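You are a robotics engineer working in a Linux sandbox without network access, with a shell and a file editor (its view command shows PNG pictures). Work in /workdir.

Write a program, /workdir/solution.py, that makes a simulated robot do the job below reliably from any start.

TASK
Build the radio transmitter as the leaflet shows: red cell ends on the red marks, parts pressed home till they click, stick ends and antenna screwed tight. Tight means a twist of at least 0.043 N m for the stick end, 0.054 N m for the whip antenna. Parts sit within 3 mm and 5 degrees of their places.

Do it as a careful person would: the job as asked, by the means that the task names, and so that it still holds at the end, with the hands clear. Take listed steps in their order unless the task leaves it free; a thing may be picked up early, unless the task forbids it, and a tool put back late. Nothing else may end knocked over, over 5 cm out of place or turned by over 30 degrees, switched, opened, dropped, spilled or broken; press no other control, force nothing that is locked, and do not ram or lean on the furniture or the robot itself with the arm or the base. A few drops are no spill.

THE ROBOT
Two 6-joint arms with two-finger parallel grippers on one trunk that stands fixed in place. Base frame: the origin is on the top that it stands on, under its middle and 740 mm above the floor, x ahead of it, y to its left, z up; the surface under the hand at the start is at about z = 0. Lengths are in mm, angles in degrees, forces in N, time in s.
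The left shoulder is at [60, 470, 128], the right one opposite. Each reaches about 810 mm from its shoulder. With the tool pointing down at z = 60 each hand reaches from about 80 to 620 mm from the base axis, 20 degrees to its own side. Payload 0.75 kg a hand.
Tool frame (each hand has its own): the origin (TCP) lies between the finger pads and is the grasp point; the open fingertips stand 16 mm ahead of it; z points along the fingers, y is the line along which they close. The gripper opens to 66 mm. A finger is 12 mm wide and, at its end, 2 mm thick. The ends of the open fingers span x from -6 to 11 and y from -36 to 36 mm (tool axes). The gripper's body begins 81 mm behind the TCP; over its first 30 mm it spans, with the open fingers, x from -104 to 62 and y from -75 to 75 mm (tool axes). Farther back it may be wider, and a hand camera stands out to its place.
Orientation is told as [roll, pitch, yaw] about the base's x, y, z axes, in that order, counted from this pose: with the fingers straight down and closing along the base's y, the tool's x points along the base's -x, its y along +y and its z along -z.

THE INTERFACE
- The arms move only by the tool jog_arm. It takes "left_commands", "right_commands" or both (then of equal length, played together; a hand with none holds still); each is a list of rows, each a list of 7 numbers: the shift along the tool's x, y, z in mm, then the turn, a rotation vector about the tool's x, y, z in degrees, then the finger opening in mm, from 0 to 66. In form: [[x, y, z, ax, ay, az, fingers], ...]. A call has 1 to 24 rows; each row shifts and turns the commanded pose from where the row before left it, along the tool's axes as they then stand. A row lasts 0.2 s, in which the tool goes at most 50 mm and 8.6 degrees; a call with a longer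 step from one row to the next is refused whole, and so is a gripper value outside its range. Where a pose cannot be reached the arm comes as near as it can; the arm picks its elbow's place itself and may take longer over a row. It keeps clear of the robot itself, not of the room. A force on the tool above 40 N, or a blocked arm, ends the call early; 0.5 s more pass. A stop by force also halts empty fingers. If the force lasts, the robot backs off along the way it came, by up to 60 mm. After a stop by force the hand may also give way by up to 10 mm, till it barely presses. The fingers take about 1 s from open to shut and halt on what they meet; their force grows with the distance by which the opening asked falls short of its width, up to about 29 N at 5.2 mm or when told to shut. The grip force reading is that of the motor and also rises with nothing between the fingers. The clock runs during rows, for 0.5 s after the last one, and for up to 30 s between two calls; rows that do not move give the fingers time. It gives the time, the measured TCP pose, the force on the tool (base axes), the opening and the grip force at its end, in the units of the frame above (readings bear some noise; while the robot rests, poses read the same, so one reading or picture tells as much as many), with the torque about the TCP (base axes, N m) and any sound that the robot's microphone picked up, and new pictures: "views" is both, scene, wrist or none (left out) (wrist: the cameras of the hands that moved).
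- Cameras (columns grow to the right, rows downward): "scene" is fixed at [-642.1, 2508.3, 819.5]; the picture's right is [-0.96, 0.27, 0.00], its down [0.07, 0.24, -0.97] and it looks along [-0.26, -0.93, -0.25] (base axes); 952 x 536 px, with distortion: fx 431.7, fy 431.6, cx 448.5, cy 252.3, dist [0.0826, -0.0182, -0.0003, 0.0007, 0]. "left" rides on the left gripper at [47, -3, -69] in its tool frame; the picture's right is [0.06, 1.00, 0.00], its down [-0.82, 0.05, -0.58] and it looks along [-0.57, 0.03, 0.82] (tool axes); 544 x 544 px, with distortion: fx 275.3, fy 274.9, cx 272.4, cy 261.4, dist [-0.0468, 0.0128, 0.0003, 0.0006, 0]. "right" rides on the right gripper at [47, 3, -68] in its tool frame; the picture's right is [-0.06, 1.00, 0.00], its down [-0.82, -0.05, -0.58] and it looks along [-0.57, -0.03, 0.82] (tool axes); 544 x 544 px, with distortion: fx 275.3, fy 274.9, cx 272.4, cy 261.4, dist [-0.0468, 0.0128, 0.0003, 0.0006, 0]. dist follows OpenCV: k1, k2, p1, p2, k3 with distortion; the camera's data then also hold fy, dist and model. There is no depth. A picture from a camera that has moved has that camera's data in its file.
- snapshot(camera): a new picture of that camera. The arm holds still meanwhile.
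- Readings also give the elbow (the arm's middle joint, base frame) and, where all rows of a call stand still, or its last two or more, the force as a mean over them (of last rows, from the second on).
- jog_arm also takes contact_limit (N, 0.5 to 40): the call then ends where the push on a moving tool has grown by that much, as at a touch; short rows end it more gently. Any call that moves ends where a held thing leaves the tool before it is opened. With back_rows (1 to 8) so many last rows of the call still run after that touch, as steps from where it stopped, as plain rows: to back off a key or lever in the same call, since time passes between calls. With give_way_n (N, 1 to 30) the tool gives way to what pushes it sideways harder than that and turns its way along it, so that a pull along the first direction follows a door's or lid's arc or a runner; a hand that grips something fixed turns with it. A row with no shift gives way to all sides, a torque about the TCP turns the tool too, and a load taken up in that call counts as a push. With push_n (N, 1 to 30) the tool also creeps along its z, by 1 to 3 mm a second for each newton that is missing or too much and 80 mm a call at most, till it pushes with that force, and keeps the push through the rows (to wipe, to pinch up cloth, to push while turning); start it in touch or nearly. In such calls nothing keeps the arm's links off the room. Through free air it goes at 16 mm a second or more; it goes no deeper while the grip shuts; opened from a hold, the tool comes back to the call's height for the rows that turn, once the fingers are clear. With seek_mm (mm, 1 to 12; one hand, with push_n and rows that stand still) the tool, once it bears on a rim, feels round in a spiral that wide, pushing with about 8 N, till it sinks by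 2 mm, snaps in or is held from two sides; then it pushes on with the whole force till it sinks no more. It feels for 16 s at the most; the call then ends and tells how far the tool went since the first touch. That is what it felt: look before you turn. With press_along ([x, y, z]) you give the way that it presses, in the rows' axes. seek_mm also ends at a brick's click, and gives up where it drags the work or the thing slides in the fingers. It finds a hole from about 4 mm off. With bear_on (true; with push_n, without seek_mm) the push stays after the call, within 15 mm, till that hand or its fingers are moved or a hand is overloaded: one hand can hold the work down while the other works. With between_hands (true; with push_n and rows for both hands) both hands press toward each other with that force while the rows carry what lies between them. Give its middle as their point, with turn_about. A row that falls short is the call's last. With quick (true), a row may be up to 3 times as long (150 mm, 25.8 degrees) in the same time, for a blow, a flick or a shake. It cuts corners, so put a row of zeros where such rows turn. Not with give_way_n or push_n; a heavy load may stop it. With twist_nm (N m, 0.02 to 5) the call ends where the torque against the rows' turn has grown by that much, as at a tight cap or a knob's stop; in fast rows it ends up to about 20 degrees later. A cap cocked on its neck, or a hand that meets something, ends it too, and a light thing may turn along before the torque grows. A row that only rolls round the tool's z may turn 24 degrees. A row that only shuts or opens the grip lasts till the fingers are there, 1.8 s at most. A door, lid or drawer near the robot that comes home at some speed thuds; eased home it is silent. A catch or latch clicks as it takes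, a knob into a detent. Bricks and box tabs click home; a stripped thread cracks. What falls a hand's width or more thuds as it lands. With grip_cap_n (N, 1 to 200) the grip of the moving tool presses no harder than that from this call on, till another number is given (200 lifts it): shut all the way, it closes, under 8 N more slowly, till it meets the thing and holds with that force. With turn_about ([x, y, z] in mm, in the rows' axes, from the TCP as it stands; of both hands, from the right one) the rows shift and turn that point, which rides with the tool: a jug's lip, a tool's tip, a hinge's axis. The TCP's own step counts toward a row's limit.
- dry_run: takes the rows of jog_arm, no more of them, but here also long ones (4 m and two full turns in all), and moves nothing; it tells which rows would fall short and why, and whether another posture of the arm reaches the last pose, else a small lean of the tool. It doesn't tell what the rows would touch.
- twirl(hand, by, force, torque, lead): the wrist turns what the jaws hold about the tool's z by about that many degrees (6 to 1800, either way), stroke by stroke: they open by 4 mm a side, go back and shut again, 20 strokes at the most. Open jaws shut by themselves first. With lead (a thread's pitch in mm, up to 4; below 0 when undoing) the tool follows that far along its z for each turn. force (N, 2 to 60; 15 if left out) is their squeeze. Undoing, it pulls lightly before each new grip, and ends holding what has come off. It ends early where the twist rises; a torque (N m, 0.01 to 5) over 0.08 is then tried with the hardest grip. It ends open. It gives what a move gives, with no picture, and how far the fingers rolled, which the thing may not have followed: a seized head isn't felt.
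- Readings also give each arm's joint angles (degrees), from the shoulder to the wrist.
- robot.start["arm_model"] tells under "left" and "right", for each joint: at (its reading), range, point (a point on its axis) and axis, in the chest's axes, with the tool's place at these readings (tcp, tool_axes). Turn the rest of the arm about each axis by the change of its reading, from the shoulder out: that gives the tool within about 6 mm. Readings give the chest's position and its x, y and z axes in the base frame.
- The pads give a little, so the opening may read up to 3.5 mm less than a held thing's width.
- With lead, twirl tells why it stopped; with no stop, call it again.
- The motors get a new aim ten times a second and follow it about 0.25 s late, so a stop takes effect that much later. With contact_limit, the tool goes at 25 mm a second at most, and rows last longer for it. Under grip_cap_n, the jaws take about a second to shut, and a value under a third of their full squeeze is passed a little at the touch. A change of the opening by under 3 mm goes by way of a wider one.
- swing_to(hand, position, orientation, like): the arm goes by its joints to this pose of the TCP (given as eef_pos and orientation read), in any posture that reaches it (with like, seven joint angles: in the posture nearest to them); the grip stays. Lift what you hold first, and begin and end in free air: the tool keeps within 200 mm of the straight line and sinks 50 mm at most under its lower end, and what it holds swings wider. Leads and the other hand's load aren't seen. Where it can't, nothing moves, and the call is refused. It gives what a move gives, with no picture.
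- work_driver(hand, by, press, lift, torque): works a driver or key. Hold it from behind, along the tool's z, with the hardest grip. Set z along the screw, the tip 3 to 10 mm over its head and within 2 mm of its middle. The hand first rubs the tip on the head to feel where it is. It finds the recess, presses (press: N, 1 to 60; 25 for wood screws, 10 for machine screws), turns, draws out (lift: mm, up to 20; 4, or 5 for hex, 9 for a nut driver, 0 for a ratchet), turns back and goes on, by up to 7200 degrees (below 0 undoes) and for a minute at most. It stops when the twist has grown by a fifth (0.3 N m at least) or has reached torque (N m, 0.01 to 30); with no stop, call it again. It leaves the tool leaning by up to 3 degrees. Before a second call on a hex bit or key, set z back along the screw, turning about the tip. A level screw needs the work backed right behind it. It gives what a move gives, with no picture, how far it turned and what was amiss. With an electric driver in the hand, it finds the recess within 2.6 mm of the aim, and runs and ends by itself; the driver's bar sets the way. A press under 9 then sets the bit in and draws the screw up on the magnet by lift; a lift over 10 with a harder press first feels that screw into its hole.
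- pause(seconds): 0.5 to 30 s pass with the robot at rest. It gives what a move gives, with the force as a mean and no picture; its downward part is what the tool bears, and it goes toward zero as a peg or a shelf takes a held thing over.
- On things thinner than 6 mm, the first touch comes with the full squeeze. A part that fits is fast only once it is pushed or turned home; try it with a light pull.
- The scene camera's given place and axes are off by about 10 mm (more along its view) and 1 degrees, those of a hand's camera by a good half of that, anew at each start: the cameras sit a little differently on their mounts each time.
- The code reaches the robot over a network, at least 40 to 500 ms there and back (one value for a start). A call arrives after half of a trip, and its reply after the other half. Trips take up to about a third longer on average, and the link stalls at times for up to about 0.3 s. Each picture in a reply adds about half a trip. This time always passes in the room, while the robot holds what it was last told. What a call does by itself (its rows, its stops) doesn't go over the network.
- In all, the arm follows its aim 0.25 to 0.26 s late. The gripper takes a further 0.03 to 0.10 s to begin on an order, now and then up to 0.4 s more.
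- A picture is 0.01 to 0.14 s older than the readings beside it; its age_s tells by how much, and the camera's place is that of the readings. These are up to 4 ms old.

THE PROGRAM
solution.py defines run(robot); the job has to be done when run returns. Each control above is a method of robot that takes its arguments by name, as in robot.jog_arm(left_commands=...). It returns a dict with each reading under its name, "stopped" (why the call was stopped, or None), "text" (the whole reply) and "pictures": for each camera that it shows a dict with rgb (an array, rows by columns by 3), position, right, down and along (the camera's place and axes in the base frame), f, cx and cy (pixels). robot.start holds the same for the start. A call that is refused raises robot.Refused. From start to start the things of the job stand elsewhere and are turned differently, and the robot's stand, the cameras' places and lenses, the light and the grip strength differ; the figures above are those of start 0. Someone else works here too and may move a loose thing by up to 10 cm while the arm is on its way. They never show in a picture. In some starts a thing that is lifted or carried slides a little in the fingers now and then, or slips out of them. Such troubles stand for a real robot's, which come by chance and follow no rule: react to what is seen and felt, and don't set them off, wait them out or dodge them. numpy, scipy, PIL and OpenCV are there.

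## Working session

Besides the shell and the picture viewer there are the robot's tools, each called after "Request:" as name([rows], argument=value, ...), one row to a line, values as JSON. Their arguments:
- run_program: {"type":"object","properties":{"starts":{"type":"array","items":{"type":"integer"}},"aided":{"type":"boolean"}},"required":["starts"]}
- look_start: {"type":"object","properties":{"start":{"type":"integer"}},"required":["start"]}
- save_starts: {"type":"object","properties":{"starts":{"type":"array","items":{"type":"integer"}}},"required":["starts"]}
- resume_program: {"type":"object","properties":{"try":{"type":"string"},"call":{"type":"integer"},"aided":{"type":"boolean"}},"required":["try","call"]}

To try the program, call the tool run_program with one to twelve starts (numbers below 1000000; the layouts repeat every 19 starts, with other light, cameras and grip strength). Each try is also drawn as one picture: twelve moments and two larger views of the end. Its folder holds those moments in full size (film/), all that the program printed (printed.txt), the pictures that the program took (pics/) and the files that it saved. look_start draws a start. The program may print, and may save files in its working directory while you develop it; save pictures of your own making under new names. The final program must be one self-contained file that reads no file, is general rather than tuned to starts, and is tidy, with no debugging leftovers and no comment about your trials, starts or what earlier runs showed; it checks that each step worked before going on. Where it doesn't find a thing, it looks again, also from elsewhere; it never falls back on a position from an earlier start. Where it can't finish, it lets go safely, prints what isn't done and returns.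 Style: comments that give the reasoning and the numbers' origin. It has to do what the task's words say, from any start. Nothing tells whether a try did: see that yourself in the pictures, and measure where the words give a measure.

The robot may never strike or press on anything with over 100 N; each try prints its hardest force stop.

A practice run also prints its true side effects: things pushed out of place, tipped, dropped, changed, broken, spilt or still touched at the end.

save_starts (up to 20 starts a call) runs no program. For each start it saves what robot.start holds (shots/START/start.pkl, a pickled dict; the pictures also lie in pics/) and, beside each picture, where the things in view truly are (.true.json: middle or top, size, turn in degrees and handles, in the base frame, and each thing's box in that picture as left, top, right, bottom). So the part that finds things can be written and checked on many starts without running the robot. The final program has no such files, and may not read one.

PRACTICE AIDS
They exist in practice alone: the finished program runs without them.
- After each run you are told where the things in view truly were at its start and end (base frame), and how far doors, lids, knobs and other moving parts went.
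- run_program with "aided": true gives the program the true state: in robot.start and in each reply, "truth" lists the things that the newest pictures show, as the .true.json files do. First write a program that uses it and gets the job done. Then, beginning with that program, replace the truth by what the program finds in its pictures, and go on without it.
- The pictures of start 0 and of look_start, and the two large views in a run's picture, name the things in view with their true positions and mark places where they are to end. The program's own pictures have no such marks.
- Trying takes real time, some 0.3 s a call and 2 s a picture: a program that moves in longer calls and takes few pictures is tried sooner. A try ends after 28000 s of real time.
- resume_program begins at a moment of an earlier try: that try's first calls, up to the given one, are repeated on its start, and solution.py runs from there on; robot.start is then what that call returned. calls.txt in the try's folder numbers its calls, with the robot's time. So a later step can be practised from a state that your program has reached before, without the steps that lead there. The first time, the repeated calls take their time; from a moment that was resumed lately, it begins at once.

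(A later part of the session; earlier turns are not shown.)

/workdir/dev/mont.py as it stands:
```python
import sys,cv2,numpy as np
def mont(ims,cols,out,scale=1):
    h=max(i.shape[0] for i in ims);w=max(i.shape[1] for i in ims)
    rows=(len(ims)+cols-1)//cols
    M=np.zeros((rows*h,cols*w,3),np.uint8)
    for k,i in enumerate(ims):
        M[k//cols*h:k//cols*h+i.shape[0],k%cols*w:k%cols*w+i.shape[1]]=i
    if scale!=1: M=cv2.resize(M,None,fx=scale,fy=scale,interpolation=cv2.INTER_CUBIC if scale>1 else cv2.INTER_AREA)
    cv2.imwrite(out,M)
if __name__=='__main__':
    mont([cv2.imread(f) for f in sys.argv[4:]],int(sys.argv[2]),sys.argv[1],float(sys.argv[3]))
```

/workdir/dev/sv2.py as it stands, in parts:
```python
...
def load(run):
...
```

View /workdir/tmp/030_end.png

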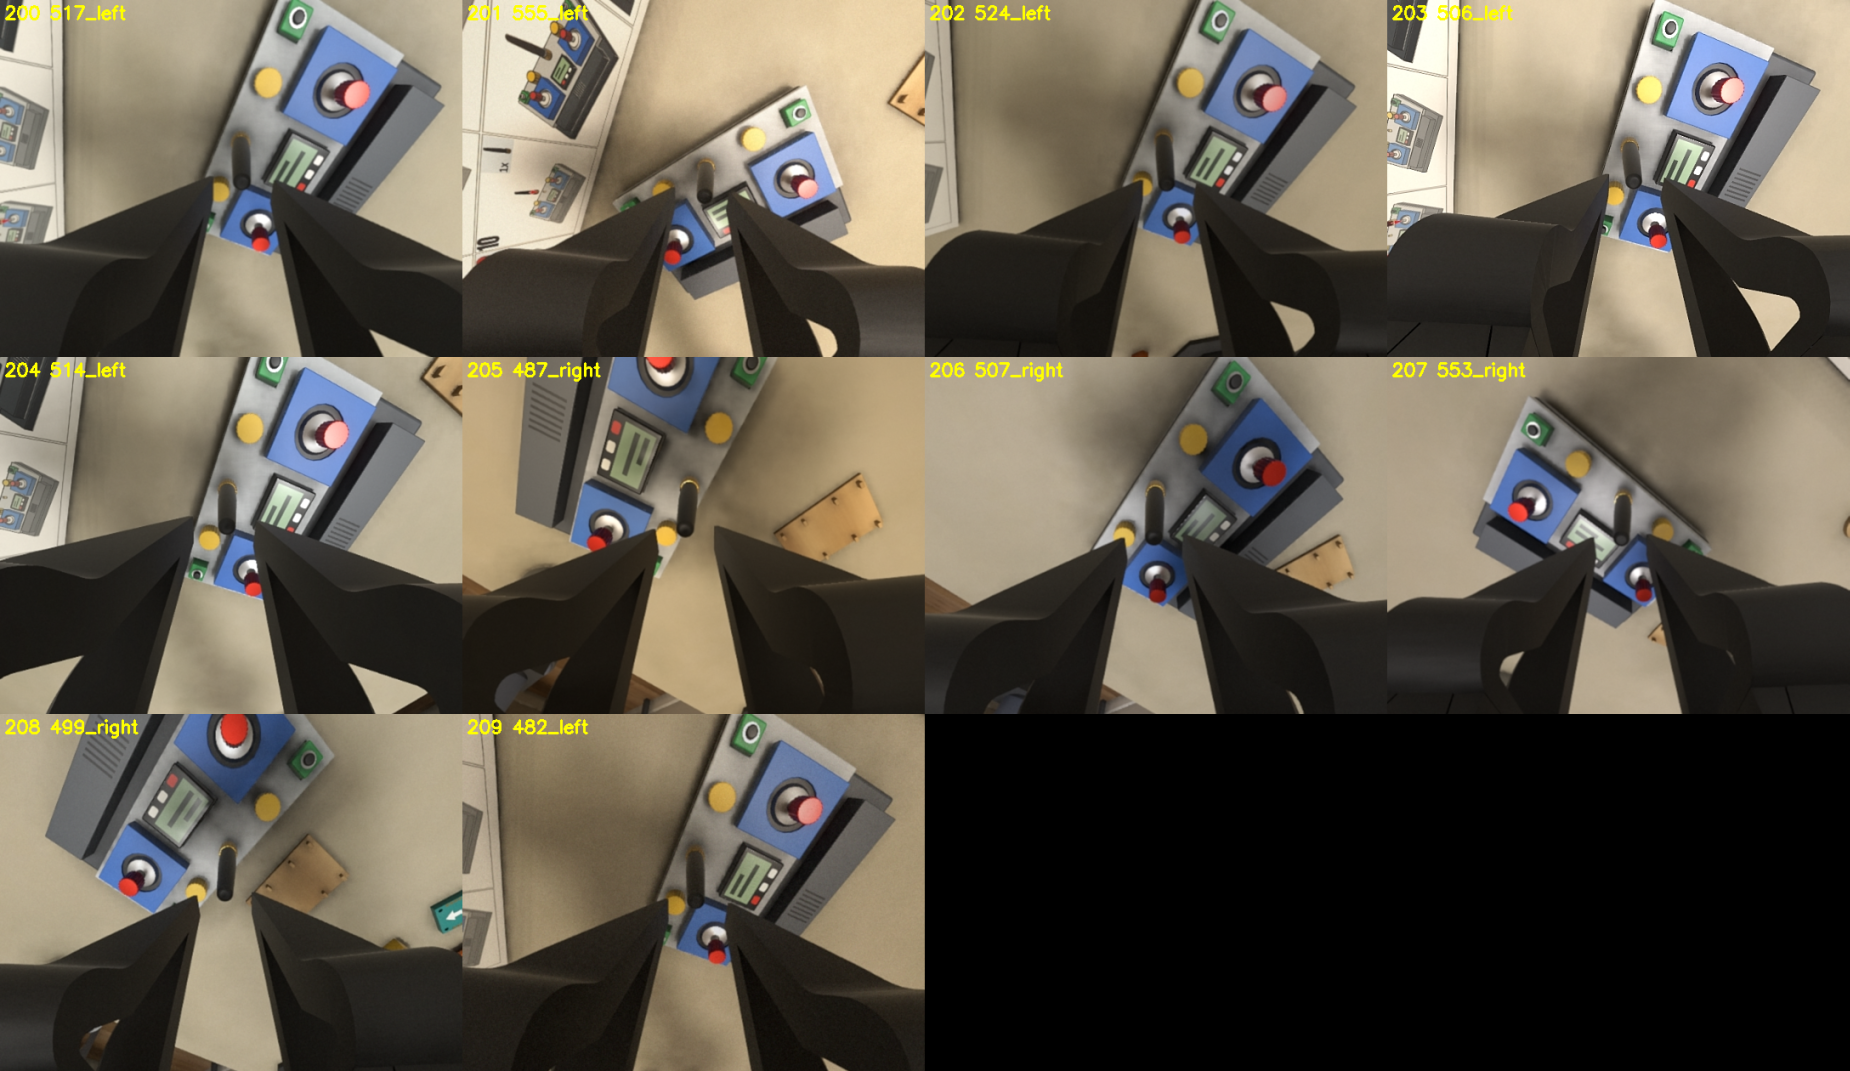

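View /workdir/tmp/030_cells.png

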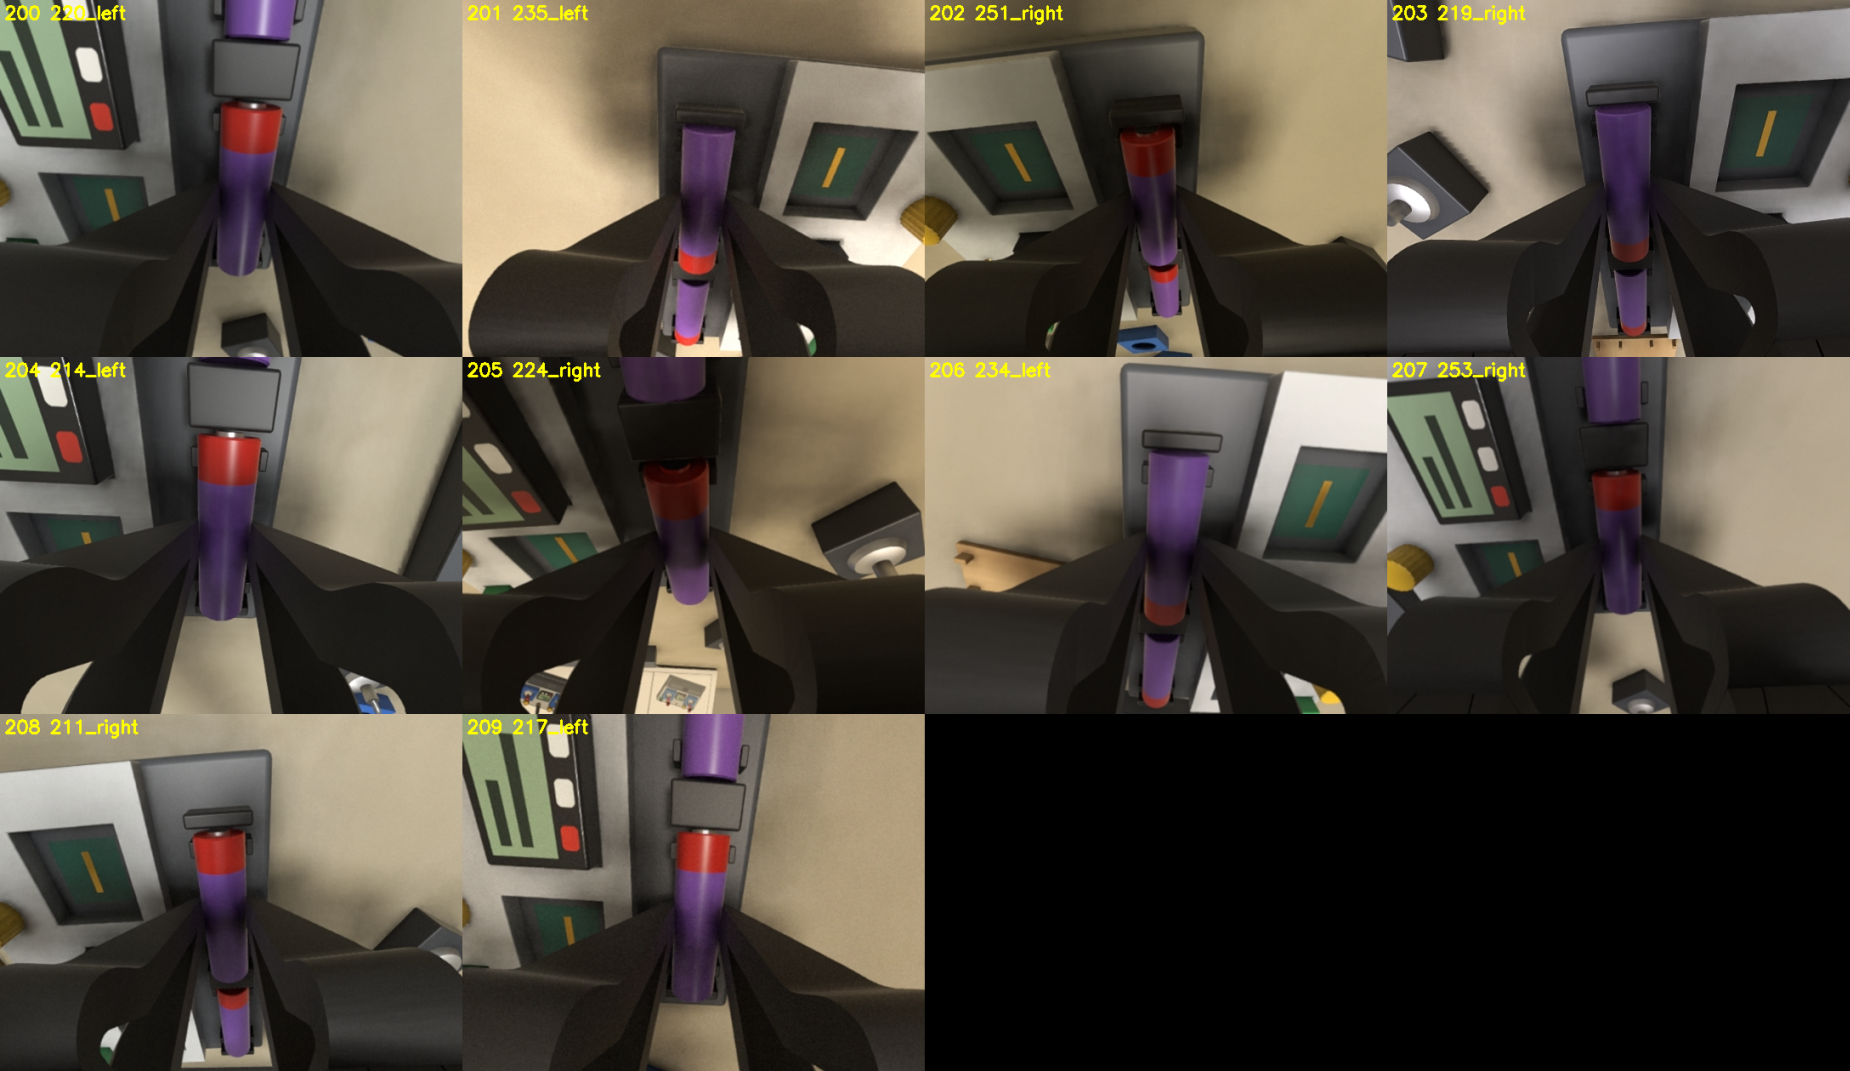

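Request:
run_program(starts=[210,211,212,213,214,215,216,217,218])

```text
start 210: the program ran to its end; ended at 765 s after 244 calls; force stops 2, the hardest at 47 N; side effects: none; picture: runs/031_start210/film.png
truly, at the start (base frame, mm): transmitter case middle [314.0, 13.0, 20.0], turned -95.0 degrees; stick gimbal middle [389.0, 174.0, 23.0], turned -20.0 degrees; stick gimbal middle [303.0, 315.0, 23.0], turned 132.0 degrees; screen module middle [132.0, 146.0, 11.0], turned -17.0 degrees; gimbal bezel middle [144.0, -10.0, 8.0], turned 113.0 degrees; button module middle [414.0, -98.0, 14.0], turned -67.0 degrees; trim wheel middle [282.0, 188.0, 8.0], turned -152.0 degrees; round cell middle [198.0, -149.0, 9.0], turned 113.0 degrees; gimbal bezel middle [172.0, 303.0, 8.0], turned 30.0 degrees; stick end middle [289.0, 145.0, 8.0], turned -175.0 degrees; button module middle [456.0, -229.0, 14.0], turned 45.0 degrees; trim wheel middle [575.0, -258.0, 8.0], turned -1.0 degrees; round cell middle [340.0, -203.0, 9.0], turned 25.0 degrees; battery cover middle [463.0, 18.0, 11.0], turned 67.0 degrees; whip antenna middle [490.0, -190.0, 48.0], turned -90.0 degrees; flight controller middle [380.0, -280.0, 4.0], turned -102.0 degrees
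truly, at the end (base frame, mm): transmitter case middle [312.0, 9.0, 20.0], turned -95.0 degrees; stick gimbal middle [389.0, 174.0, 23.0], turned -20.0 degrees; stick gimbal middle [303.0, 315.0, 23.0], turned 132.0 degrees; screen module middle [318.0, 9.0, 31.0], turned -95.0 degrees; gimbal bezel middle [144.0, -10.0, 8.0], turned 113.0 degrees; stick end middle [129.0, -220.0, 8.0], turned -38.0 degrees; button module middle [372.0, 82.0, 34.0], turned -95.0 degrees; trim wheel middle [368.0, 46.0, 38.0], turned -157.0 degrees; round cell middle [198.0, -149.0, 9.0], turned 113.0 degrees; gimbal bezel middle [172.0, 303.0, 8.0], turned 30.0 degrees; stick end middle [289.0, 145.0, 8.0], turned -175.0 degrees; button module middle [357.0, -73.0, 33.0], turned 85.0 degrees; trim wheel middle [607.0, -207.0, 8.0], turned 0.0 degrees; round cell middle [340.0, -203.0, 9.0], turned 25.0 degrees; battery cover middle [463.0, 18.0, 11.0], turned 67.0 degrees; whip antenna middle [490.0, -190.0, 48.0], turned -90.0 degrees
Trouble: the wheel is not where it was.
Trouble: the wheel is not in the fingers.
Trouble: the wheel is not in the fingers.
Trouble: the wheel is not in the fingers.
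Trouble: the right arm fell short: stopped in row 4 (right hand): the force on the tool passed its limit at 40 N (the readings are from after the stop); the commanded pose is now the measured one.
Trouble: the right arm fell short: stopped in row 5 (right hand): the force on the tool passed its limit at 47 N (the readings are from after the stop); the commanded pose is now the measured one.
Giving up: the step with the wheel keeps failing.
Not done: wheel not fitted, cell not fitted, cell not fitted, cover not fitted, gimbal not fitted, gimbal not fitted, bezel not fitted, bezel not fitted, stick end not fitted, stick end not fitted, antenna not fitted.

start 211: the program ran to its end; ended at 1242 s after 526 calls; force stops 0; side effects: none; picture: runs/031_start211/film.png
truly, at the start (base frame, mm): transmitter case middle [334.0, 50.0, 20.0], turned -90.0 degrees; stick gimbal middle [344.0, 283.0, 23.0], turned 83.0 degrees; stick gimbal middle [420.0, 227.0, 23.0], turned 55.0 degrees; screen module middle [477.0, 326.0, 11.0], turned -50.0 degrees; gimbal bezel middle [148.0, 194.0, 8.0], turned 122.0 degrees; stick end middle [433.0, -56.0, 8.0], turned -56.0 degrees; button module middle [462.0, -132.0, 14.0], turned -138.0 degrees; trim wheel middle [176.0, 24.0, 8.0], turned -134.0 degrees; round cell middle [233.0, -116.0, 9.0], turned 85.0 degrees; gimbal bezel middle [369.0, 406.0, 8.0], turned 51.0 degrees; stick end middle [416.0, -103.0, 8.0], turned 136.0 degrees; button module middle [368.0, -139.0, 14.0], turned -43.0 degrees; trim wheel middle [298.0, -202.0, 8.0], turned 59.0 degrees; round cell middle [177.0, 98.0, 9.0], turned 118.0 degrees; battery cover middle [475.0, 55.0, 11.0], turned -86.0 degrees; whip antenna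 middle [490.0, -190.0, 48.0], turned -90.0 degrees
truly, at the end (base frame, mm): transmitter case middle [331.0, 51.0, 20.0], turned -88.0 degrees; stick gimbal middle [342.0, -4.0, 43.0], turned 92.0 degrees; stick gimbal middle [339.0, 108.0, 43.0], turned 2.0 degrees; screen module middle [337.0, 52.0, 31.0], turned -88.0 degrees; gimbal bezel middle [339.0, 108.0, 38.0], turned 92.0 degrees; stick end middle [339.0, 108.0, 66.0], turned -51.0 degrees; button module middle [386.0, -25.0, 33.0], turned -88.0 degrees; trim wheel middle [382.0, 95.0, 38.0], turned -101.0 degrees; gimbal bezel middle [343.0, -4.0, 38.0], turned 92.0 degrees; stick end middle [342.0, -4.0, 66.0], turned 173.0 degrees; button module middle [381.0, 131.0, 33.0], turned 92.0 degrees; trim wheel middle [385.0, 11.0, 38.0], turned 61.0 degrees; battery cover middle [283.0, 50.0, 31.0], turned -88.0 degrees; whip antenna middle [384.0, 53.0, 73.0], turned -59.0 degrees; propeller tube middle [297.0, 475.0, 43.0], turned -90.0 degrees; top deck middle [316.0, -360.0, 16.0], turned -90.0 degrees
Trouble: the cell is not where it was.
Trouble: a pose is out of reach.
The transmitter is built.

start 212: the program ran to its end; ended at 1142 s after 483 calls; force stops 0; side effects: none; picture: runs/031_start212/film.png
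truly, at the start (base frame, mm): transmitter case middle [353.0, 31.0, 20.0], turned -90.0 degrees; stick gimbal middle [211.0, 83.0, 23.0], turned 157.0 degrees; stick gimbal middle [290.0, 183.0, 23.0], turned 62.0 degrees; screen module middle [180.0, 167.0, 11.0], turned 176.0 degrees; gimbal bezel middle [431.0, 238.0, 8.0], turned -20.0 degrees; stick end middle [448.0, -238.0, 8.0], turned 142.0 degrees; button module middle [475.0, -98.0, 14.0], turned 90.0 degrees; trim wheel middle [216.0, -114.0, 8.0], turned 93.0 degrees; round cell middle [414.0, -127.0, 9.0], turned 165.0 degrees; gimbal bezel middle [157.0, 274.0, 8.0], turned -35.0 degrees; stick end middle [242.0, -13.0, 8.0], turned -147.0 degrees; button module middle [453.0, -61.0, 14.0], turned -96.0 degrees; trim wheel middle [176.0, -68.0, 8.0], turned -47.0 degrees; round cell middle [378.0, -188.0, 9.0], turned 162.0 degrees; battery cover middle [482.0, 57.0, 11.0], turned 100.0 degrees; whip antenna middle [490.0, -190.0, 48.0], turned -90.0 degrees
truly, at the end (base frame, mm): transmitter case middle [348.0, 33.0, 20.0], turned -88.0 degrees; stick gimbal middle [359.0, -23.0, 43.0], turned -179.0 degrees; stick gimbal middle [356.0, 88.0, 43.0], turned 2.0 degrees; screen module middle [354.0, 33.0, 31.0], turned -89.0 degrees; gimbal bezel middle [356.0, 89.0, 38.0], turned -88.0 degrees; stick end middle [359.0, -23.0, 66.0], turned -152.0 degrees; button module middle [403.0, -44.0, 33.0], turned 92.0 degrees; trim wheel middle [402.0, -8.0, 38.0], turned 125.0 degrees; gimbal bezel middle [359.0, -23.0, 38.0], turned -88.0 degrees; stick end middle [356.0, 88.0, 66.0], turned -145.0 degrees; button module middle [398.0, 112.0, 34.0], turned 91.0 degrees; trim wheel middle [399.0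, 76.0, 38.0], turned -15.0 degrees; battery cover middle [300.0, 31.0, 31.0], turned 92.0 degrees; whip antenna middle [401.0, 34.0, 73.0], turned -63.0 degrees; propeller tube middle [297.0, 475.0, 43.0], turned -90.0 degrees; top deck middle [316.0, -360.0, 16.0], turned -90.0 degrees
The transmitter is built.

start 213: the program ran to its end; ended at 1141 s after 465 calls; force stops 0; side effects: none; picture: runs/031_start213/film.png
truly, at the start (base frame, mm): transmitter case middle [344.0, 76.0, 20.0], turned -91.0 degrees; stick gimbal middle [226.0, 103.0, 23.0], turned 62.0 degrees; stick gimbal middle [333.0, 218.0, 23.0], turned 50.0 degrees; screen module middle [477.0, 95.0, 11.0], turned -49.0 degrees; gimbal bezel middle [429.0, 231.0, 8.0], turned -35.0 degrees; stick end middle [478.0, -146.0, 8.0], turned -154.0 degrees; button module middle [168.0, 170.0, 14.0], turned 105.0 degrees; trim wheel middle [485.0, -24.0, 8.0], turned -113.0 degrees; round cell middle [184.0, -236.0, 9.0], turned 169.0 degrees; gimbal bezel middle [124.0, 261.0, 8.0], turned -2.0 degrees; stick end middle [180.0, 5.0, 8.0], turned 128.0 degrees; button module middle [465.0, -84.0, 14.0], turned 138.0 degrees; trim wheel middle [158.0, -36.0, 8.0], turned -28.0 degrees; round cell middle [315.0, -202.0, 9.0], turned 36.0 degrees; battery cover middle [379.0, 341.0, 11.0], turned -159.0 degrees; whip antenna middle [490.0, -190.0, 48.0], turned -90.0 degrees
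truly, at the end (base frame, mm): transmitter case middle [344.0, 76.0, 20.0], turned -89.0 degrees; stick gimbal middle [355.0, 21.0, 43.0], turned 91.0 degrees; stick gimbal middle [352.0, 132.0, 43.0], turned 92.0 degrees; screen module middle [350.0, 77.0, 31.0], turned -89.0 degrees; gimbal bezel middle [355.0, 21.0, 38.0], turned -89.0 degrees; stick end middle [352.0, 132.0, 66.0], turned -149.0 degrees; button module middle [395.0, 156.0, 33.0], turned 91.0 degrees; trim wheel middle [396.0, 120.0, 38.0], turned -112.0 degrees; gimbal bezel middle [352.0, 133.0, 38.0], turned 2.0 degrees; stick end middle [355.0, 21.0, 66.0], turned 121.0 degrees; button module middle [399.0, 0.0, 34.0], turned 92.0 degrees; trim wheel middle [398.0, 36.0, 38.0], turned 4.0 degrees; battery cover middle [296.0, 75.0, 31.0], turned 91.0 degrees; whip antenna middle [397.0, 78.0, 73.0], turned -58.0 degrees; propeller tube middle [297.0, 475.0, 43.0], turned -90.0 degrees; top deck middle [316.0, -360.0, 16.0], turned -90.0 degrees
The transmitter is built.

start 214: the program ran to its end; ended at 1439 s after 524 calls; force stops 0; side effects: none; picture: runs/031_start214/film.png
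truly, at the start (base frame, mm): transmitter case middle [324.0, 51.0, 20.0], turned -100.0 degrees; stick gimbal middle [374.0, 215.0, 23.0], turned 149.0 degrees; stick gimbal middle [163.0, 85.0, 23.0], turned 22.0 degrees; screen module middle [473.0, 211.0, 11.0], turned -49.0 degrees; gimbal bezel middle [197.0, 330.0, 8.0], turned -32.0 degrees; stick end middle [200.0, -76.0, 8.0], turned 86.0 degrees; button module middle [485.0, -65.0, 14.0], turned 103.0 degrees; trim wheel middle [406.0, -208.0, 8.0], turned -28.0 degrees; round cell middle [231.0, -207.0, 9.0], turned 46.0 degrees; gimbal bezel middle [194.0, 225.0, 8.0], turned -134.0 degrees; stick end middle [431.0, -102.0, 8.0], turned 5.0 degrees; button module middle [207.0, -25.0, 14.0], turned -122.0 degrees; trim wheel middle [634.0, -198.0, 8.0], turned -95.0 degrees; round cell middle [137.0, -42.0, 9.0], turned -166.0 degrees; battery cover middle [450.0, 70.0, 11.0], turned -92.0 degrees; whip antenna middle [490.0, -190.0, 48.0], turned -90.0 degrees
truly, at the end (base frame, mm): transmitter case middle [312.0, 56.0, 20.0], turned -99.0 degrees; stick gimbal middle [330.0, 110.0, 43.0], turned 82.0 degrees; stick gimbal middle [313.0, -1.0, 43.0], turned -8.0 degrees; screen module middle [318.0, 55.0, 31.0], turned -99.0 degrees; gimbal bezel middle [313.0, -1.0, 38.0], turned -99.0 degrees; stick end middle [313.0, -1.0, 66.0], turned 112.0 degrees; button module middle [352.0, -29.0, 34.0], turned 82.0 degrees; trim wheel middle [358.0, 6.0, 38.0], turned -7.0 degrees; gimbal bezel middle [331.0, 110.0, 38.0], turned 171.0 degrees; stick end middle [330.0, 110.0, 66.0], turned 45.0 degrees; button module middle [376.0, 125.0, 34.0], turned -99.0 degrees; trim wheel middle [371.0,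 89.0, 38.0], turned -73.0 degrees; battery cover middle [265.0, 63.0, 31.0], turned -99.0 degrees; whip antenna middle [364.0, 48.0, 73.0], turned -124.0 degrees; propeller tube middle [297.0, 475.0, 43.0], turned -90.0 degrees; top deck middle [316.0, -360.0, 16.0], turned -90.0 degrees
The transmitter is built.

start 215: the program ran to its end; ended at 1212 s after 485 calls; force stops 0; side effects: none; picture: runs/031_start215/film.png
truly, at the start (base frame, mm): transmitter case middle [351.0, 53.0, 20.0], turned -89.0 degrees; stick gimbal middle [318.0, 196.0, 23.0], turned -68.0 degrees; stick gimbal middle [328.0, 293.0, 23.0], turned 0.0 degrees; screen module middle [245.0, 313.0, 11.0], turned -168.0 degrees; gimbal bezel middle [163.0, 172.0, 8.0], turned 44.0 degrees; button module middle [363.0, -112.0, 14.0], turned 169.0 degrees; trim wheel middle [168.0, 23.0, 8.0], turned 174.0 degrees; round cell middle [77.0, -97.0, 9.0], turned 8.0 degrees; gimbal bezel middle [268.0, 444.0, 8.0], turned 120.0 degrees; stick end middle [501.0, 0.0, 8.0], turned 59.0 degrees; trim wheel middle [459.0, -48.0, 8.0], turned -151.0 degrees; round cell middle [277.0, -167.0, 9.0], turned -173.0 degrees; battery cover middle [479.0, 165.0, 11.0], turned -106.0 degrees; whip antenna middle [490.0, -140.0, 48.0], turned -90.0 degrees; drone battery middle [290.0, -230.0, 11.0], turned -84.0 degrees; flight controller middle [380.0, -230.0, 4.0], turned -102.0 degrees
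truly, at the end (base frame, mm): transmitter case middle [352.0, 52.0, 20.0], turned -91.0 degrees; stick gimbal middle [363.0, 108.0, 43.0], turned -91.0 degrees; stick gimbal middle [361.0, -4.0, 43.0], turned -92.0 degrees; screen module middle [358.0, 52.0, 31.0], turned -91.0 degrees; gimbal bezel middle [363.0, 108.0, 38.0], turned -1.0 degrees; stick end middle [361.0, -4.0, 66.0], turned -86.0 degrees; button module middle [404.0, -27.0, 34.0], turned 90.0 degrees; trim wheel middle [406.0, 93.0, 38.0], turned -159.0 degrees; gimbal bezel middle [361.0, -4.0, 38.0], turned -1.0 degrees; stick end middle [363.0, 108.0, 66.0], turned 65.0 degrees; button module middle [407.0, 129.0, 34.0], turned 89.0 degrees; trim wheel middle [405.0, 9.0, 38.0], turned -123.0 degrees; battery cover middle [304.0, 53.0, 31.0], turned -91.0 degrees; whip antenna middle [405.0, 51.0, 73.0], turned -101.0 degrees; top deck middle [316.0, -310.0, 16.0], turned -90.0 degrees; propeller tube middle [297.0, 525.0, 43.0], turned -90.0 degrees
The transmitter is built.

start 216: the program ran to its end; ended at 1457 s after 583 calls; force stops 0; side effects: none; picture: runs/031_start216/film.png
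truly, at the start (base frame, mm): transmitter case middle [272.0, 158.0, 20.0], turned -94.0 degrees; stick gimbal middle [190.0, 400.0, 23.0], turned -123.0 degrees; stick gimbal middle [293.0, 483.0, 23.0], turned -24.0 degrees; screen module middle [422.0, 265.0, 11.0], turned -38.0 degrees; gimbal bezel middle [152.0, 234.0, 8.0], turned 3.0 degrees; stick end middle [369.0, 114.0, 8.0], turned -9.0 degrees; button module middle [349.0, 22.0, 14.0], turned 166.0 degrees; trim wheel middle [438.0, -111.0, 8.0], turned 150.0 degrees; round cell middle [383.0, -105.0, 9.0], turned -102.0 degrees; gimbal bezel middle [437.0, 455.0, 8.0], turned 119.0 degrees; stick end middle [587.0, -161.0, 8.0], turned 95.0 degrees; button module middle [496.0, 53.0, 14.0], turned -41.0 degrees; trim wheel middle [185.0, -110.0, 8.0], turned 19.0 degrees; round cell middle [77.0, 100.0, 9.0], turned -41.0 degrees; battery cover middle [453.0, 134.0, 11.0], turned 91.0 degrees; whip antenna middle [490.0, -90.0, 48.0], turned -90.0 degrees
truly, at the end (base frame, mm): transmitter case middle [267.0, 164.0, 20.0], turned -92.0 degrees; stick gimbal middle [279.0, 219.0, 43.0], turned -2.0 degrees; stick gimbal middle [275.0, 108.0, 43.0], turned -92.0 degrees; screen module middle [273.0, 163.0, 31.0], turned -92.0 degrees; gimbal bezel middle [275.0, 107.0, 38.0], turned 88.0 degrees; stick end middle [275.0, 108.0, 66.0], turned -63.0 degrees; button module middle [318.0, 84.0, 33.0], turned 88.0 degrees; trim wheel middle [321.0, 204.0, 38.0], turned -93.0 degrees; gimbal bezel middle [279.0, 219.0, 38.0], turned -2.0 degrees; stick end middle [279.0, 219.0, 66.0], turned 156.0 degrees; button module middle [322.0, 240.0, 34.0], turned -93.0 degrees; trim wheel middle [319.0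, 120.0, 38.0], turned 47.0 degrees; battery cover middle [219.0, 165.0, 31.0], turned 88.0 degrees; whip antenna middle [320.0, 162.0, 73.0], turned -17.0 degrees; quadcopter frame middle [365.0, -430.0, 36.0], turned -90.0 degrees; top deck middle [316.0, -260.0, 16.0], turned -90.0 degrees
Trouble: a pose is out of reach.
The transmitter is built.

start 217: the program ran to its end; ended at 1410 s after 537 calls; force stops 0; side effects: none; picture: runs/031_start217/film.png
truly, at the start (base frame, mm): transmitter case middle [324.0, 63.0, 20.0], turned -89.0 degrees; stick gimbal middle [144.0, -57.0, 23.0], turned 106.0 degrees; stick gimbal middle [118.0, 139.0, 23.0], turned 123.0 degrees; screen module middle [273.0, 257.0, 11.0], turned 125.0 degrees; gimbal bezel middle [320.0, 347.0, 8.0], turned 84.0 degrees; stick end middle [412.0, -108.0, 8.0], turned 44.0 degrees; button module middle [506.0, -99.0, 14.0], turned 150.0 degrees; trim wheel middle [177.0, 108.0, 8.0], turned -61.0 degrees; round cell middle [571.0, -265.0, 9.0], turned 138.0 degrees; gimbal bezel middle [415.0, 294.0, 8.0], turned 104.0 degrees; stick end middle [412.0, -215.0, 8.0], turned -8.0 degrees; trim wheel middle [279.0, -188.0, 8.0], turned 46.0 degrees; round cell middle [456.0, -98.0, 9.0], turned -84.0 degrees; battery cover middle [470.0, 128.0, 11.0], turned -79.0 degrees; whip antenna middle [490.0, -190.0, 48.0], turned -90.0 degrees; drone battery middle [290.0, -280.0, 11.0], turned -84.0 degrees
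truly, at the end (base frame, mm): transmitter case middle [320.0, 61.0, 20.0], turned -89.0 degrees; stick gimbal middle [329.0, 117.0, 43.0], turned -179.0 degrees; stick gimbal middle [331.0, 5.0, 43.0], turned -179.0 degrees; screen module middle [326.0, 61.0, 31.0], turned -89.0 degrees; gimbal bezel middle [329.0, 117.0, 38.0], turned 1.0 degrees; stick end middle [329.0, 117.0, 66.0], turned 45.0 degrees; button module middle [372.0, 140.0, 33.0], turned -89.0 degrees; trim wheel middle [372.0, 104.0, 38.0], turned -60.0 degrees; gimbal bezel middle [331.0, 5.0, 38.0], turned 91.0 degrees; stick end middle [331.0, 5.0, 66.0], turned 38.0 degrees; button module middle [374.0, -16.0, 33.0], turned -89.0 degrees; trim wheel middle [374.0, 20.0, 38.0], turned 47.0 degrees; battery cover middle [272.0, 60.0, 31.0], turned -89.0 degrees; whip antenna middle [373.0, 62.0, 73.0], turned -113.0 degrees; top deck middle [316.0, -360.0, 16.0], turned -90.0 degrees; propeller tube middle [297.0, 475.0, 43.0], turned -90.0 degrees
Trouble: the cell is not in the fingers.
Trouble: the right arm fell short: stopped in row 1 (right hand): the held thing left the tool; the commanded pose is now the measured one.
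The transmitter is built.

start 218: the program ran to its end; ended at 1158 s after 479 calls; force stops 0; side effects: none; picture: runs/031_start218/film.png
truly, at the start (base frame, mm): transmitter case middle [334.0, 0.0, 20.0], turned -90.0 degrees; stick gimbal middle [276.0, 149.0, 23.0], turned 165.0 degrees; stick gimbal middle [136.0, 18.0, 23.0], turned 136.0 degrees; screen module middle [495.0, 263.0, 11.0], turned 173.0 degrees; gimbal bezel middle [384.0, 205.0, 8.0], turned -6.0 degrees; stick end middle [112.0, -262.0, 8.0], turned -130.0 degrees; button module middle [281.0, -283.0, 14.0], turned 15.0 degrees; trim wheel middle [360.0, -171.0, 8.0], turned 21.0 degrees; round cell middle [395.0, -259.0, 9.0], turned 91.0 degrees; gimbal bezel middle [276.0, 345.0, 8.0], turned -178.0 degrees; stick end middle [348.0, -231.0, 8.0], turned 155.0 degrees; button module middle [224.0, -11.0, 14.0], turned 68.0 degrees; trim wheel middle [579.0, -302.0, 8.0], turned 115.0 degrees; round cell middle [167.0, -142.0, 9.0], turned -14.0 degrees; battery cover middle [473.0, -62.0, 11.0], turned -98.0 degrees; whip antenna middle [490.0, -240.0, 48.0], turned -90.0 degrees
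truly, at the end (base frame, mm): transmitter case middle [325.0, -13.0, 20.0], turned -92.0 degrees; stick gimbal middle [337.0, 43.0, 43.0], turned 88.0 degrees; stick gimbal middle [333.0, -69.0, 43.0], turned 178.0 degrees; screen module middle [331.0, -13.0, 31.0], turned -92.0 degrees; gimbal bezel middle [337.0, 43.0, 38.0], turned -92.0 degrees; stick end middle [337.0, 43.0, 66.0], turned -127.0 degrees; button module middle [381.0, 64.0, 33.0], turned -92.0 degrees; trim wheel middle [379.0, 27.0, 38.0], turned -11.0 degrees; gimbal bezel middle [333.0, -69.0, 38.0], turned 88.0 degrees; battery cover middle [277.0, -11.0, 31.0], turned -92.0 degrees; whip antenna middle [378.0, -14.0, 73.0], turned -101.0 degrees; propeller tube middle [297.0, 425.0, 43.0], turned -90.0 degrees; field battery middle [225.0, 415.0, 28.0], turned -115.0 degrees; drone battery middle [290.0, -330.0, 11.0], turned -84.0 degrees; top deck middle [316.0, -410.0, 16.0], turned -90.0 degrees; cell checker middle [223.0, 488.0, 30.0], turned -90.0 degrees
Trouble: the button is not where it was.
The transmitter is built.
```

```bash
cd /workdir && ls runs/031_start210/pics/*.png | xargs -n1 basename | sort -n | tr '\n' ' '; echo; sed -n 110,244p runs/031_start210/calls.txt | cut -c1-110 | awk '{printf "%s | ", $0} END{print ""}'
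```

```text
000_left.png 000_right.png 000_scene.png 002_right.png 005_right.png 007_right.png 010_left.png 012_left.png 015_left.png 016_left.png 018_left.png 019_left.png 023_left.png 024_left.png 028_left.png 031_right.png 032_right.png 036_right.png 037_right.png 041_right.png 045_left.png 046_left.png 048_left.png 049_left.png 051_left.png 052_left.png 054_left.png 056_right.png 058_right.png 059_right.png 061_right.png 062_right.png 063_right.png 065_right.png 068_left.png 074_left.png 075_left.png 077_left.png 081_left.png 091_right.png 092_right.png 099_right.png 101_right.png 102_right.png 105_right.png 112_right.png 118_right.png 119_right.png 121_right.png 122_right.png 125_right.png 132_left.png 138_left.png 139_left.png 140_left.png 144_left.png 149_right.png 150_right.png 153_left.png 154_left.png 155_left.png 156_left.png 157_left.png 159_left.png 160_left.png 161_left.png 163_right.png 164_right.png 165_right.png 167_right.png 168_right.png 169_right.png 170_right.png 171_right.png 185_left.png 186_left.png 187_left.png 188_left.png 189_left.png 190_left.png 191_left.png 193_left.png 195_right.png 196_right.png 197_right.png 198_right.png 199_right.png 200_right.png 202_right.png 203_right.png 216_left.png 217_left.png 219_left.png 220_left.png 221_left.png 222_left.png 223_left.png 224_left.png 226_right.png 227_right.png 229_right.png 230_right.png 231_right.png 232_right.png 233_right.png 234_right.png 247_left.png 248_left.png 250_left.png 251_left.png 252_left.png 253_left.png 254_left.png 255_left.png 257_right.png 258_right.png 259_right.png 260_right.png 262_right.png 263_right.png 264_right.png 265_right.png 270_left.png 271_left.png 272_left.png 273_left.png 274_left.png 275_left.png 276_left.png 277_left.png 279_right.png 280_right.png 281_right.png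 283_right.png 284_right.png 285_right.png 286_right.png 287_right.png 
110 306.3 s jog_arm | 111 307.4 s jog_arm | 112 309.8 s jog_arm | 113 311.1 s jog_arm | 114 312.7 s jog_arm | 115 315.9 s jog_arm | 116 319.8 s jog_arm | 117 321.9 s jog_arm | 118 325.0 s jog_arm | 119 328.7 s jog_arm | 120 333.1 s jog_arm | 121 336.0 s jog_arm | 122 339.5 s jog_arm | 123 342.7 s jog_arm | 124 345.6 s jog_arm | 125 349.3 s jog_arm | 126 352.3 s jog_arm | 127 354.4 s jog_arm | 128 357.3 s jog_arm | 129 360.2 s jog_arm | 130 363.8 s jog_arm | 131 366.9 s jog_arm | 132 370.0 s jog_arm | 133 373.7 s jog_arm | 134 376.6 s jog_arm | 135 394.6 s jog_arm | 136 396.9 s jog_arm | 137 398.8 s jog_arm | 138 400.7 s jog_arm | 139 402.6 s jog_arm | 140 404.6 s jog_arm | 141 406.7 s jog_arm | 142 408.8 s jog_arm | 143 410.7 s jog_arm | 144 412.8 s jog_arm | 145 414.3 s jog_arm | 146 418.0 s jog_arm | 147 421.1 s jog_arm | 148 425.4 s jog_arm | 149 428.3 s jog_arm | 150 431.9 s jog_arm | 151 435.0 s jog_arm | 152 437.9 s jog_arm | 153 441.6 s jog_arm | 154 444.6 s jog_arm | 155 446.7 s jog_arm | 156 449.8 s jog_arm | 157 453.0 s jog_arm | 158 456.5 s jog_arm | 159 459.7 s jog_arm | 160 462.6 s jog_arm | 161 466.2 s jog_arm | 162 469.1 s jog_arm | 163 488.6 s jog_arm | 164 490.9 s jog_arm | 165 492.8 s jog_arm | 166 494.5 s jog_arm | 167 496.2 s jog_arm | 168 498.3 s jog_arm | 169 500.4 s jog_arm | 170 502.4 s jog_arm | 171 504.6 s jog_arm | 172 506.6 s jog_arm | 173 508.1 s jog_arm | 174 511.9 s jog_arm | 175 515.0 s jog_arm | 176 519.4 s jog_arm | 177 522.4 s jog_arm | 178 525.9 s jog_arm | 179 529.1 s jog_arm | 180 532.1 s jog_arm | 181 535.8 s jog_arm | 182 538.7 s jog_arm | 183 540.9 s jog_arm | 184 544.0 s jog_arm | 185 547.1 s jog_arm | 186 550.7 s jog_arm | 187 553.9 s jog_arm | 188 556.8 s jog_arm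 | 189 560.5 s jog_arm | 190 563.5 s jog_arm | 191 583.0 s jog_arm | 192 585.3 s jog_arm | 193 587.1 s jog_arm | 194 588.8 s jog_arm | 195 590.5 s jog_arm | 196 592.6 s jog_arm | 197 594.7 s jog_arm | 198 596.8 s jog_arm | 199 598.9 s jog_arm | 200 601.1 s jog_arm | 201 602.5 s jog_arm | 202 606.3 s jog_arm | 203 609.4 s jog_arm | 204 614.0 s jog_arm | 205 617.0 s jog_arm | 206 620.6 s jog_arm | 207 623.8 s jog_arm | 208 626.7 s jog_arm | 209 630.3 s jog_arm | 210 633.2 s jog_arm | 211 635.4 s jog_arm | 212 638.5 s jog_arm | 213 641.6 s jog_arm | 214 645.2 s jog_arm | 215 648.4 s jog_arm | 216 651.3 s jog_arm | 217 655.1 s jog_arm | 218 658.0 s jog_arm | 219 678.2 s jog_arm | 220 680.0 s jog_arm | 221 681.1 s swing_to | 222 684.4 s jog_arm | 223 687.5 s jog_arm | 224 691.9 s jog_arm | 225 694.8 s jog_arm | 226 698.4 s jog_arm | 227 701.5 s jog_arm | 228 704.5 s jog_arm | 229 708.3 s jog_arm | 230 711.2 s jog_arm | 231 713.4 s jog_arm | 232 716.1 s jog_arm | 233 719.0 s jog_arm | 234 722.6 s jog_arm | 235 725.8 s jog_arm | 236 728.7 s jog_arm | 237 732.5 s jog_arm | 238 735.4 s jog_arm | 239 755.7 s jog_arm | 240 757.6 s jog_arm | 241 758.7 s jog_arm | 242 760.0 s jog_arm | 243 761.1 s swing_to | 244 764.5 s jog_arm | 
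```

```bash
cd /workdir/runs/031_start210/pics && python /workdir/dev/mont.py /workdir/tmp/m.png 3 1 149_right.png 150_right.png 164_right.png 165_right.png 171_right.png 203_right.png 234_right.png 265_right.png 287_right.png; for f in 149 150 171 203 234 265 287; do python -c "
import json;d=json.load(open('${f}_right.json'));print($f,d['position'],d['along'])"; done
```

```text
149 [533.1, -260.1, 134.6] [0.5156, -0.0387, -0.856]
150 [499.2, -260.8, 156.4] [0.5084, -0.0398, -0.8602]
171 [573.5, -273.3, 117.3] [0.4358, 0.7012, -0.5642]
203 [572.6, -274.2, 111.7] [0.435, 0.6963, -0.5709]
234 [571.7, -276.0, 112.8] [0.4351, 0.6944, -0.5732]
265 [544.4, -214.3, 133.8] [0.6551, -0.0455, -0.7542]
287 [545.3, -212.6, 132.2] [0.6534, -0.0487, -0.7554]
```

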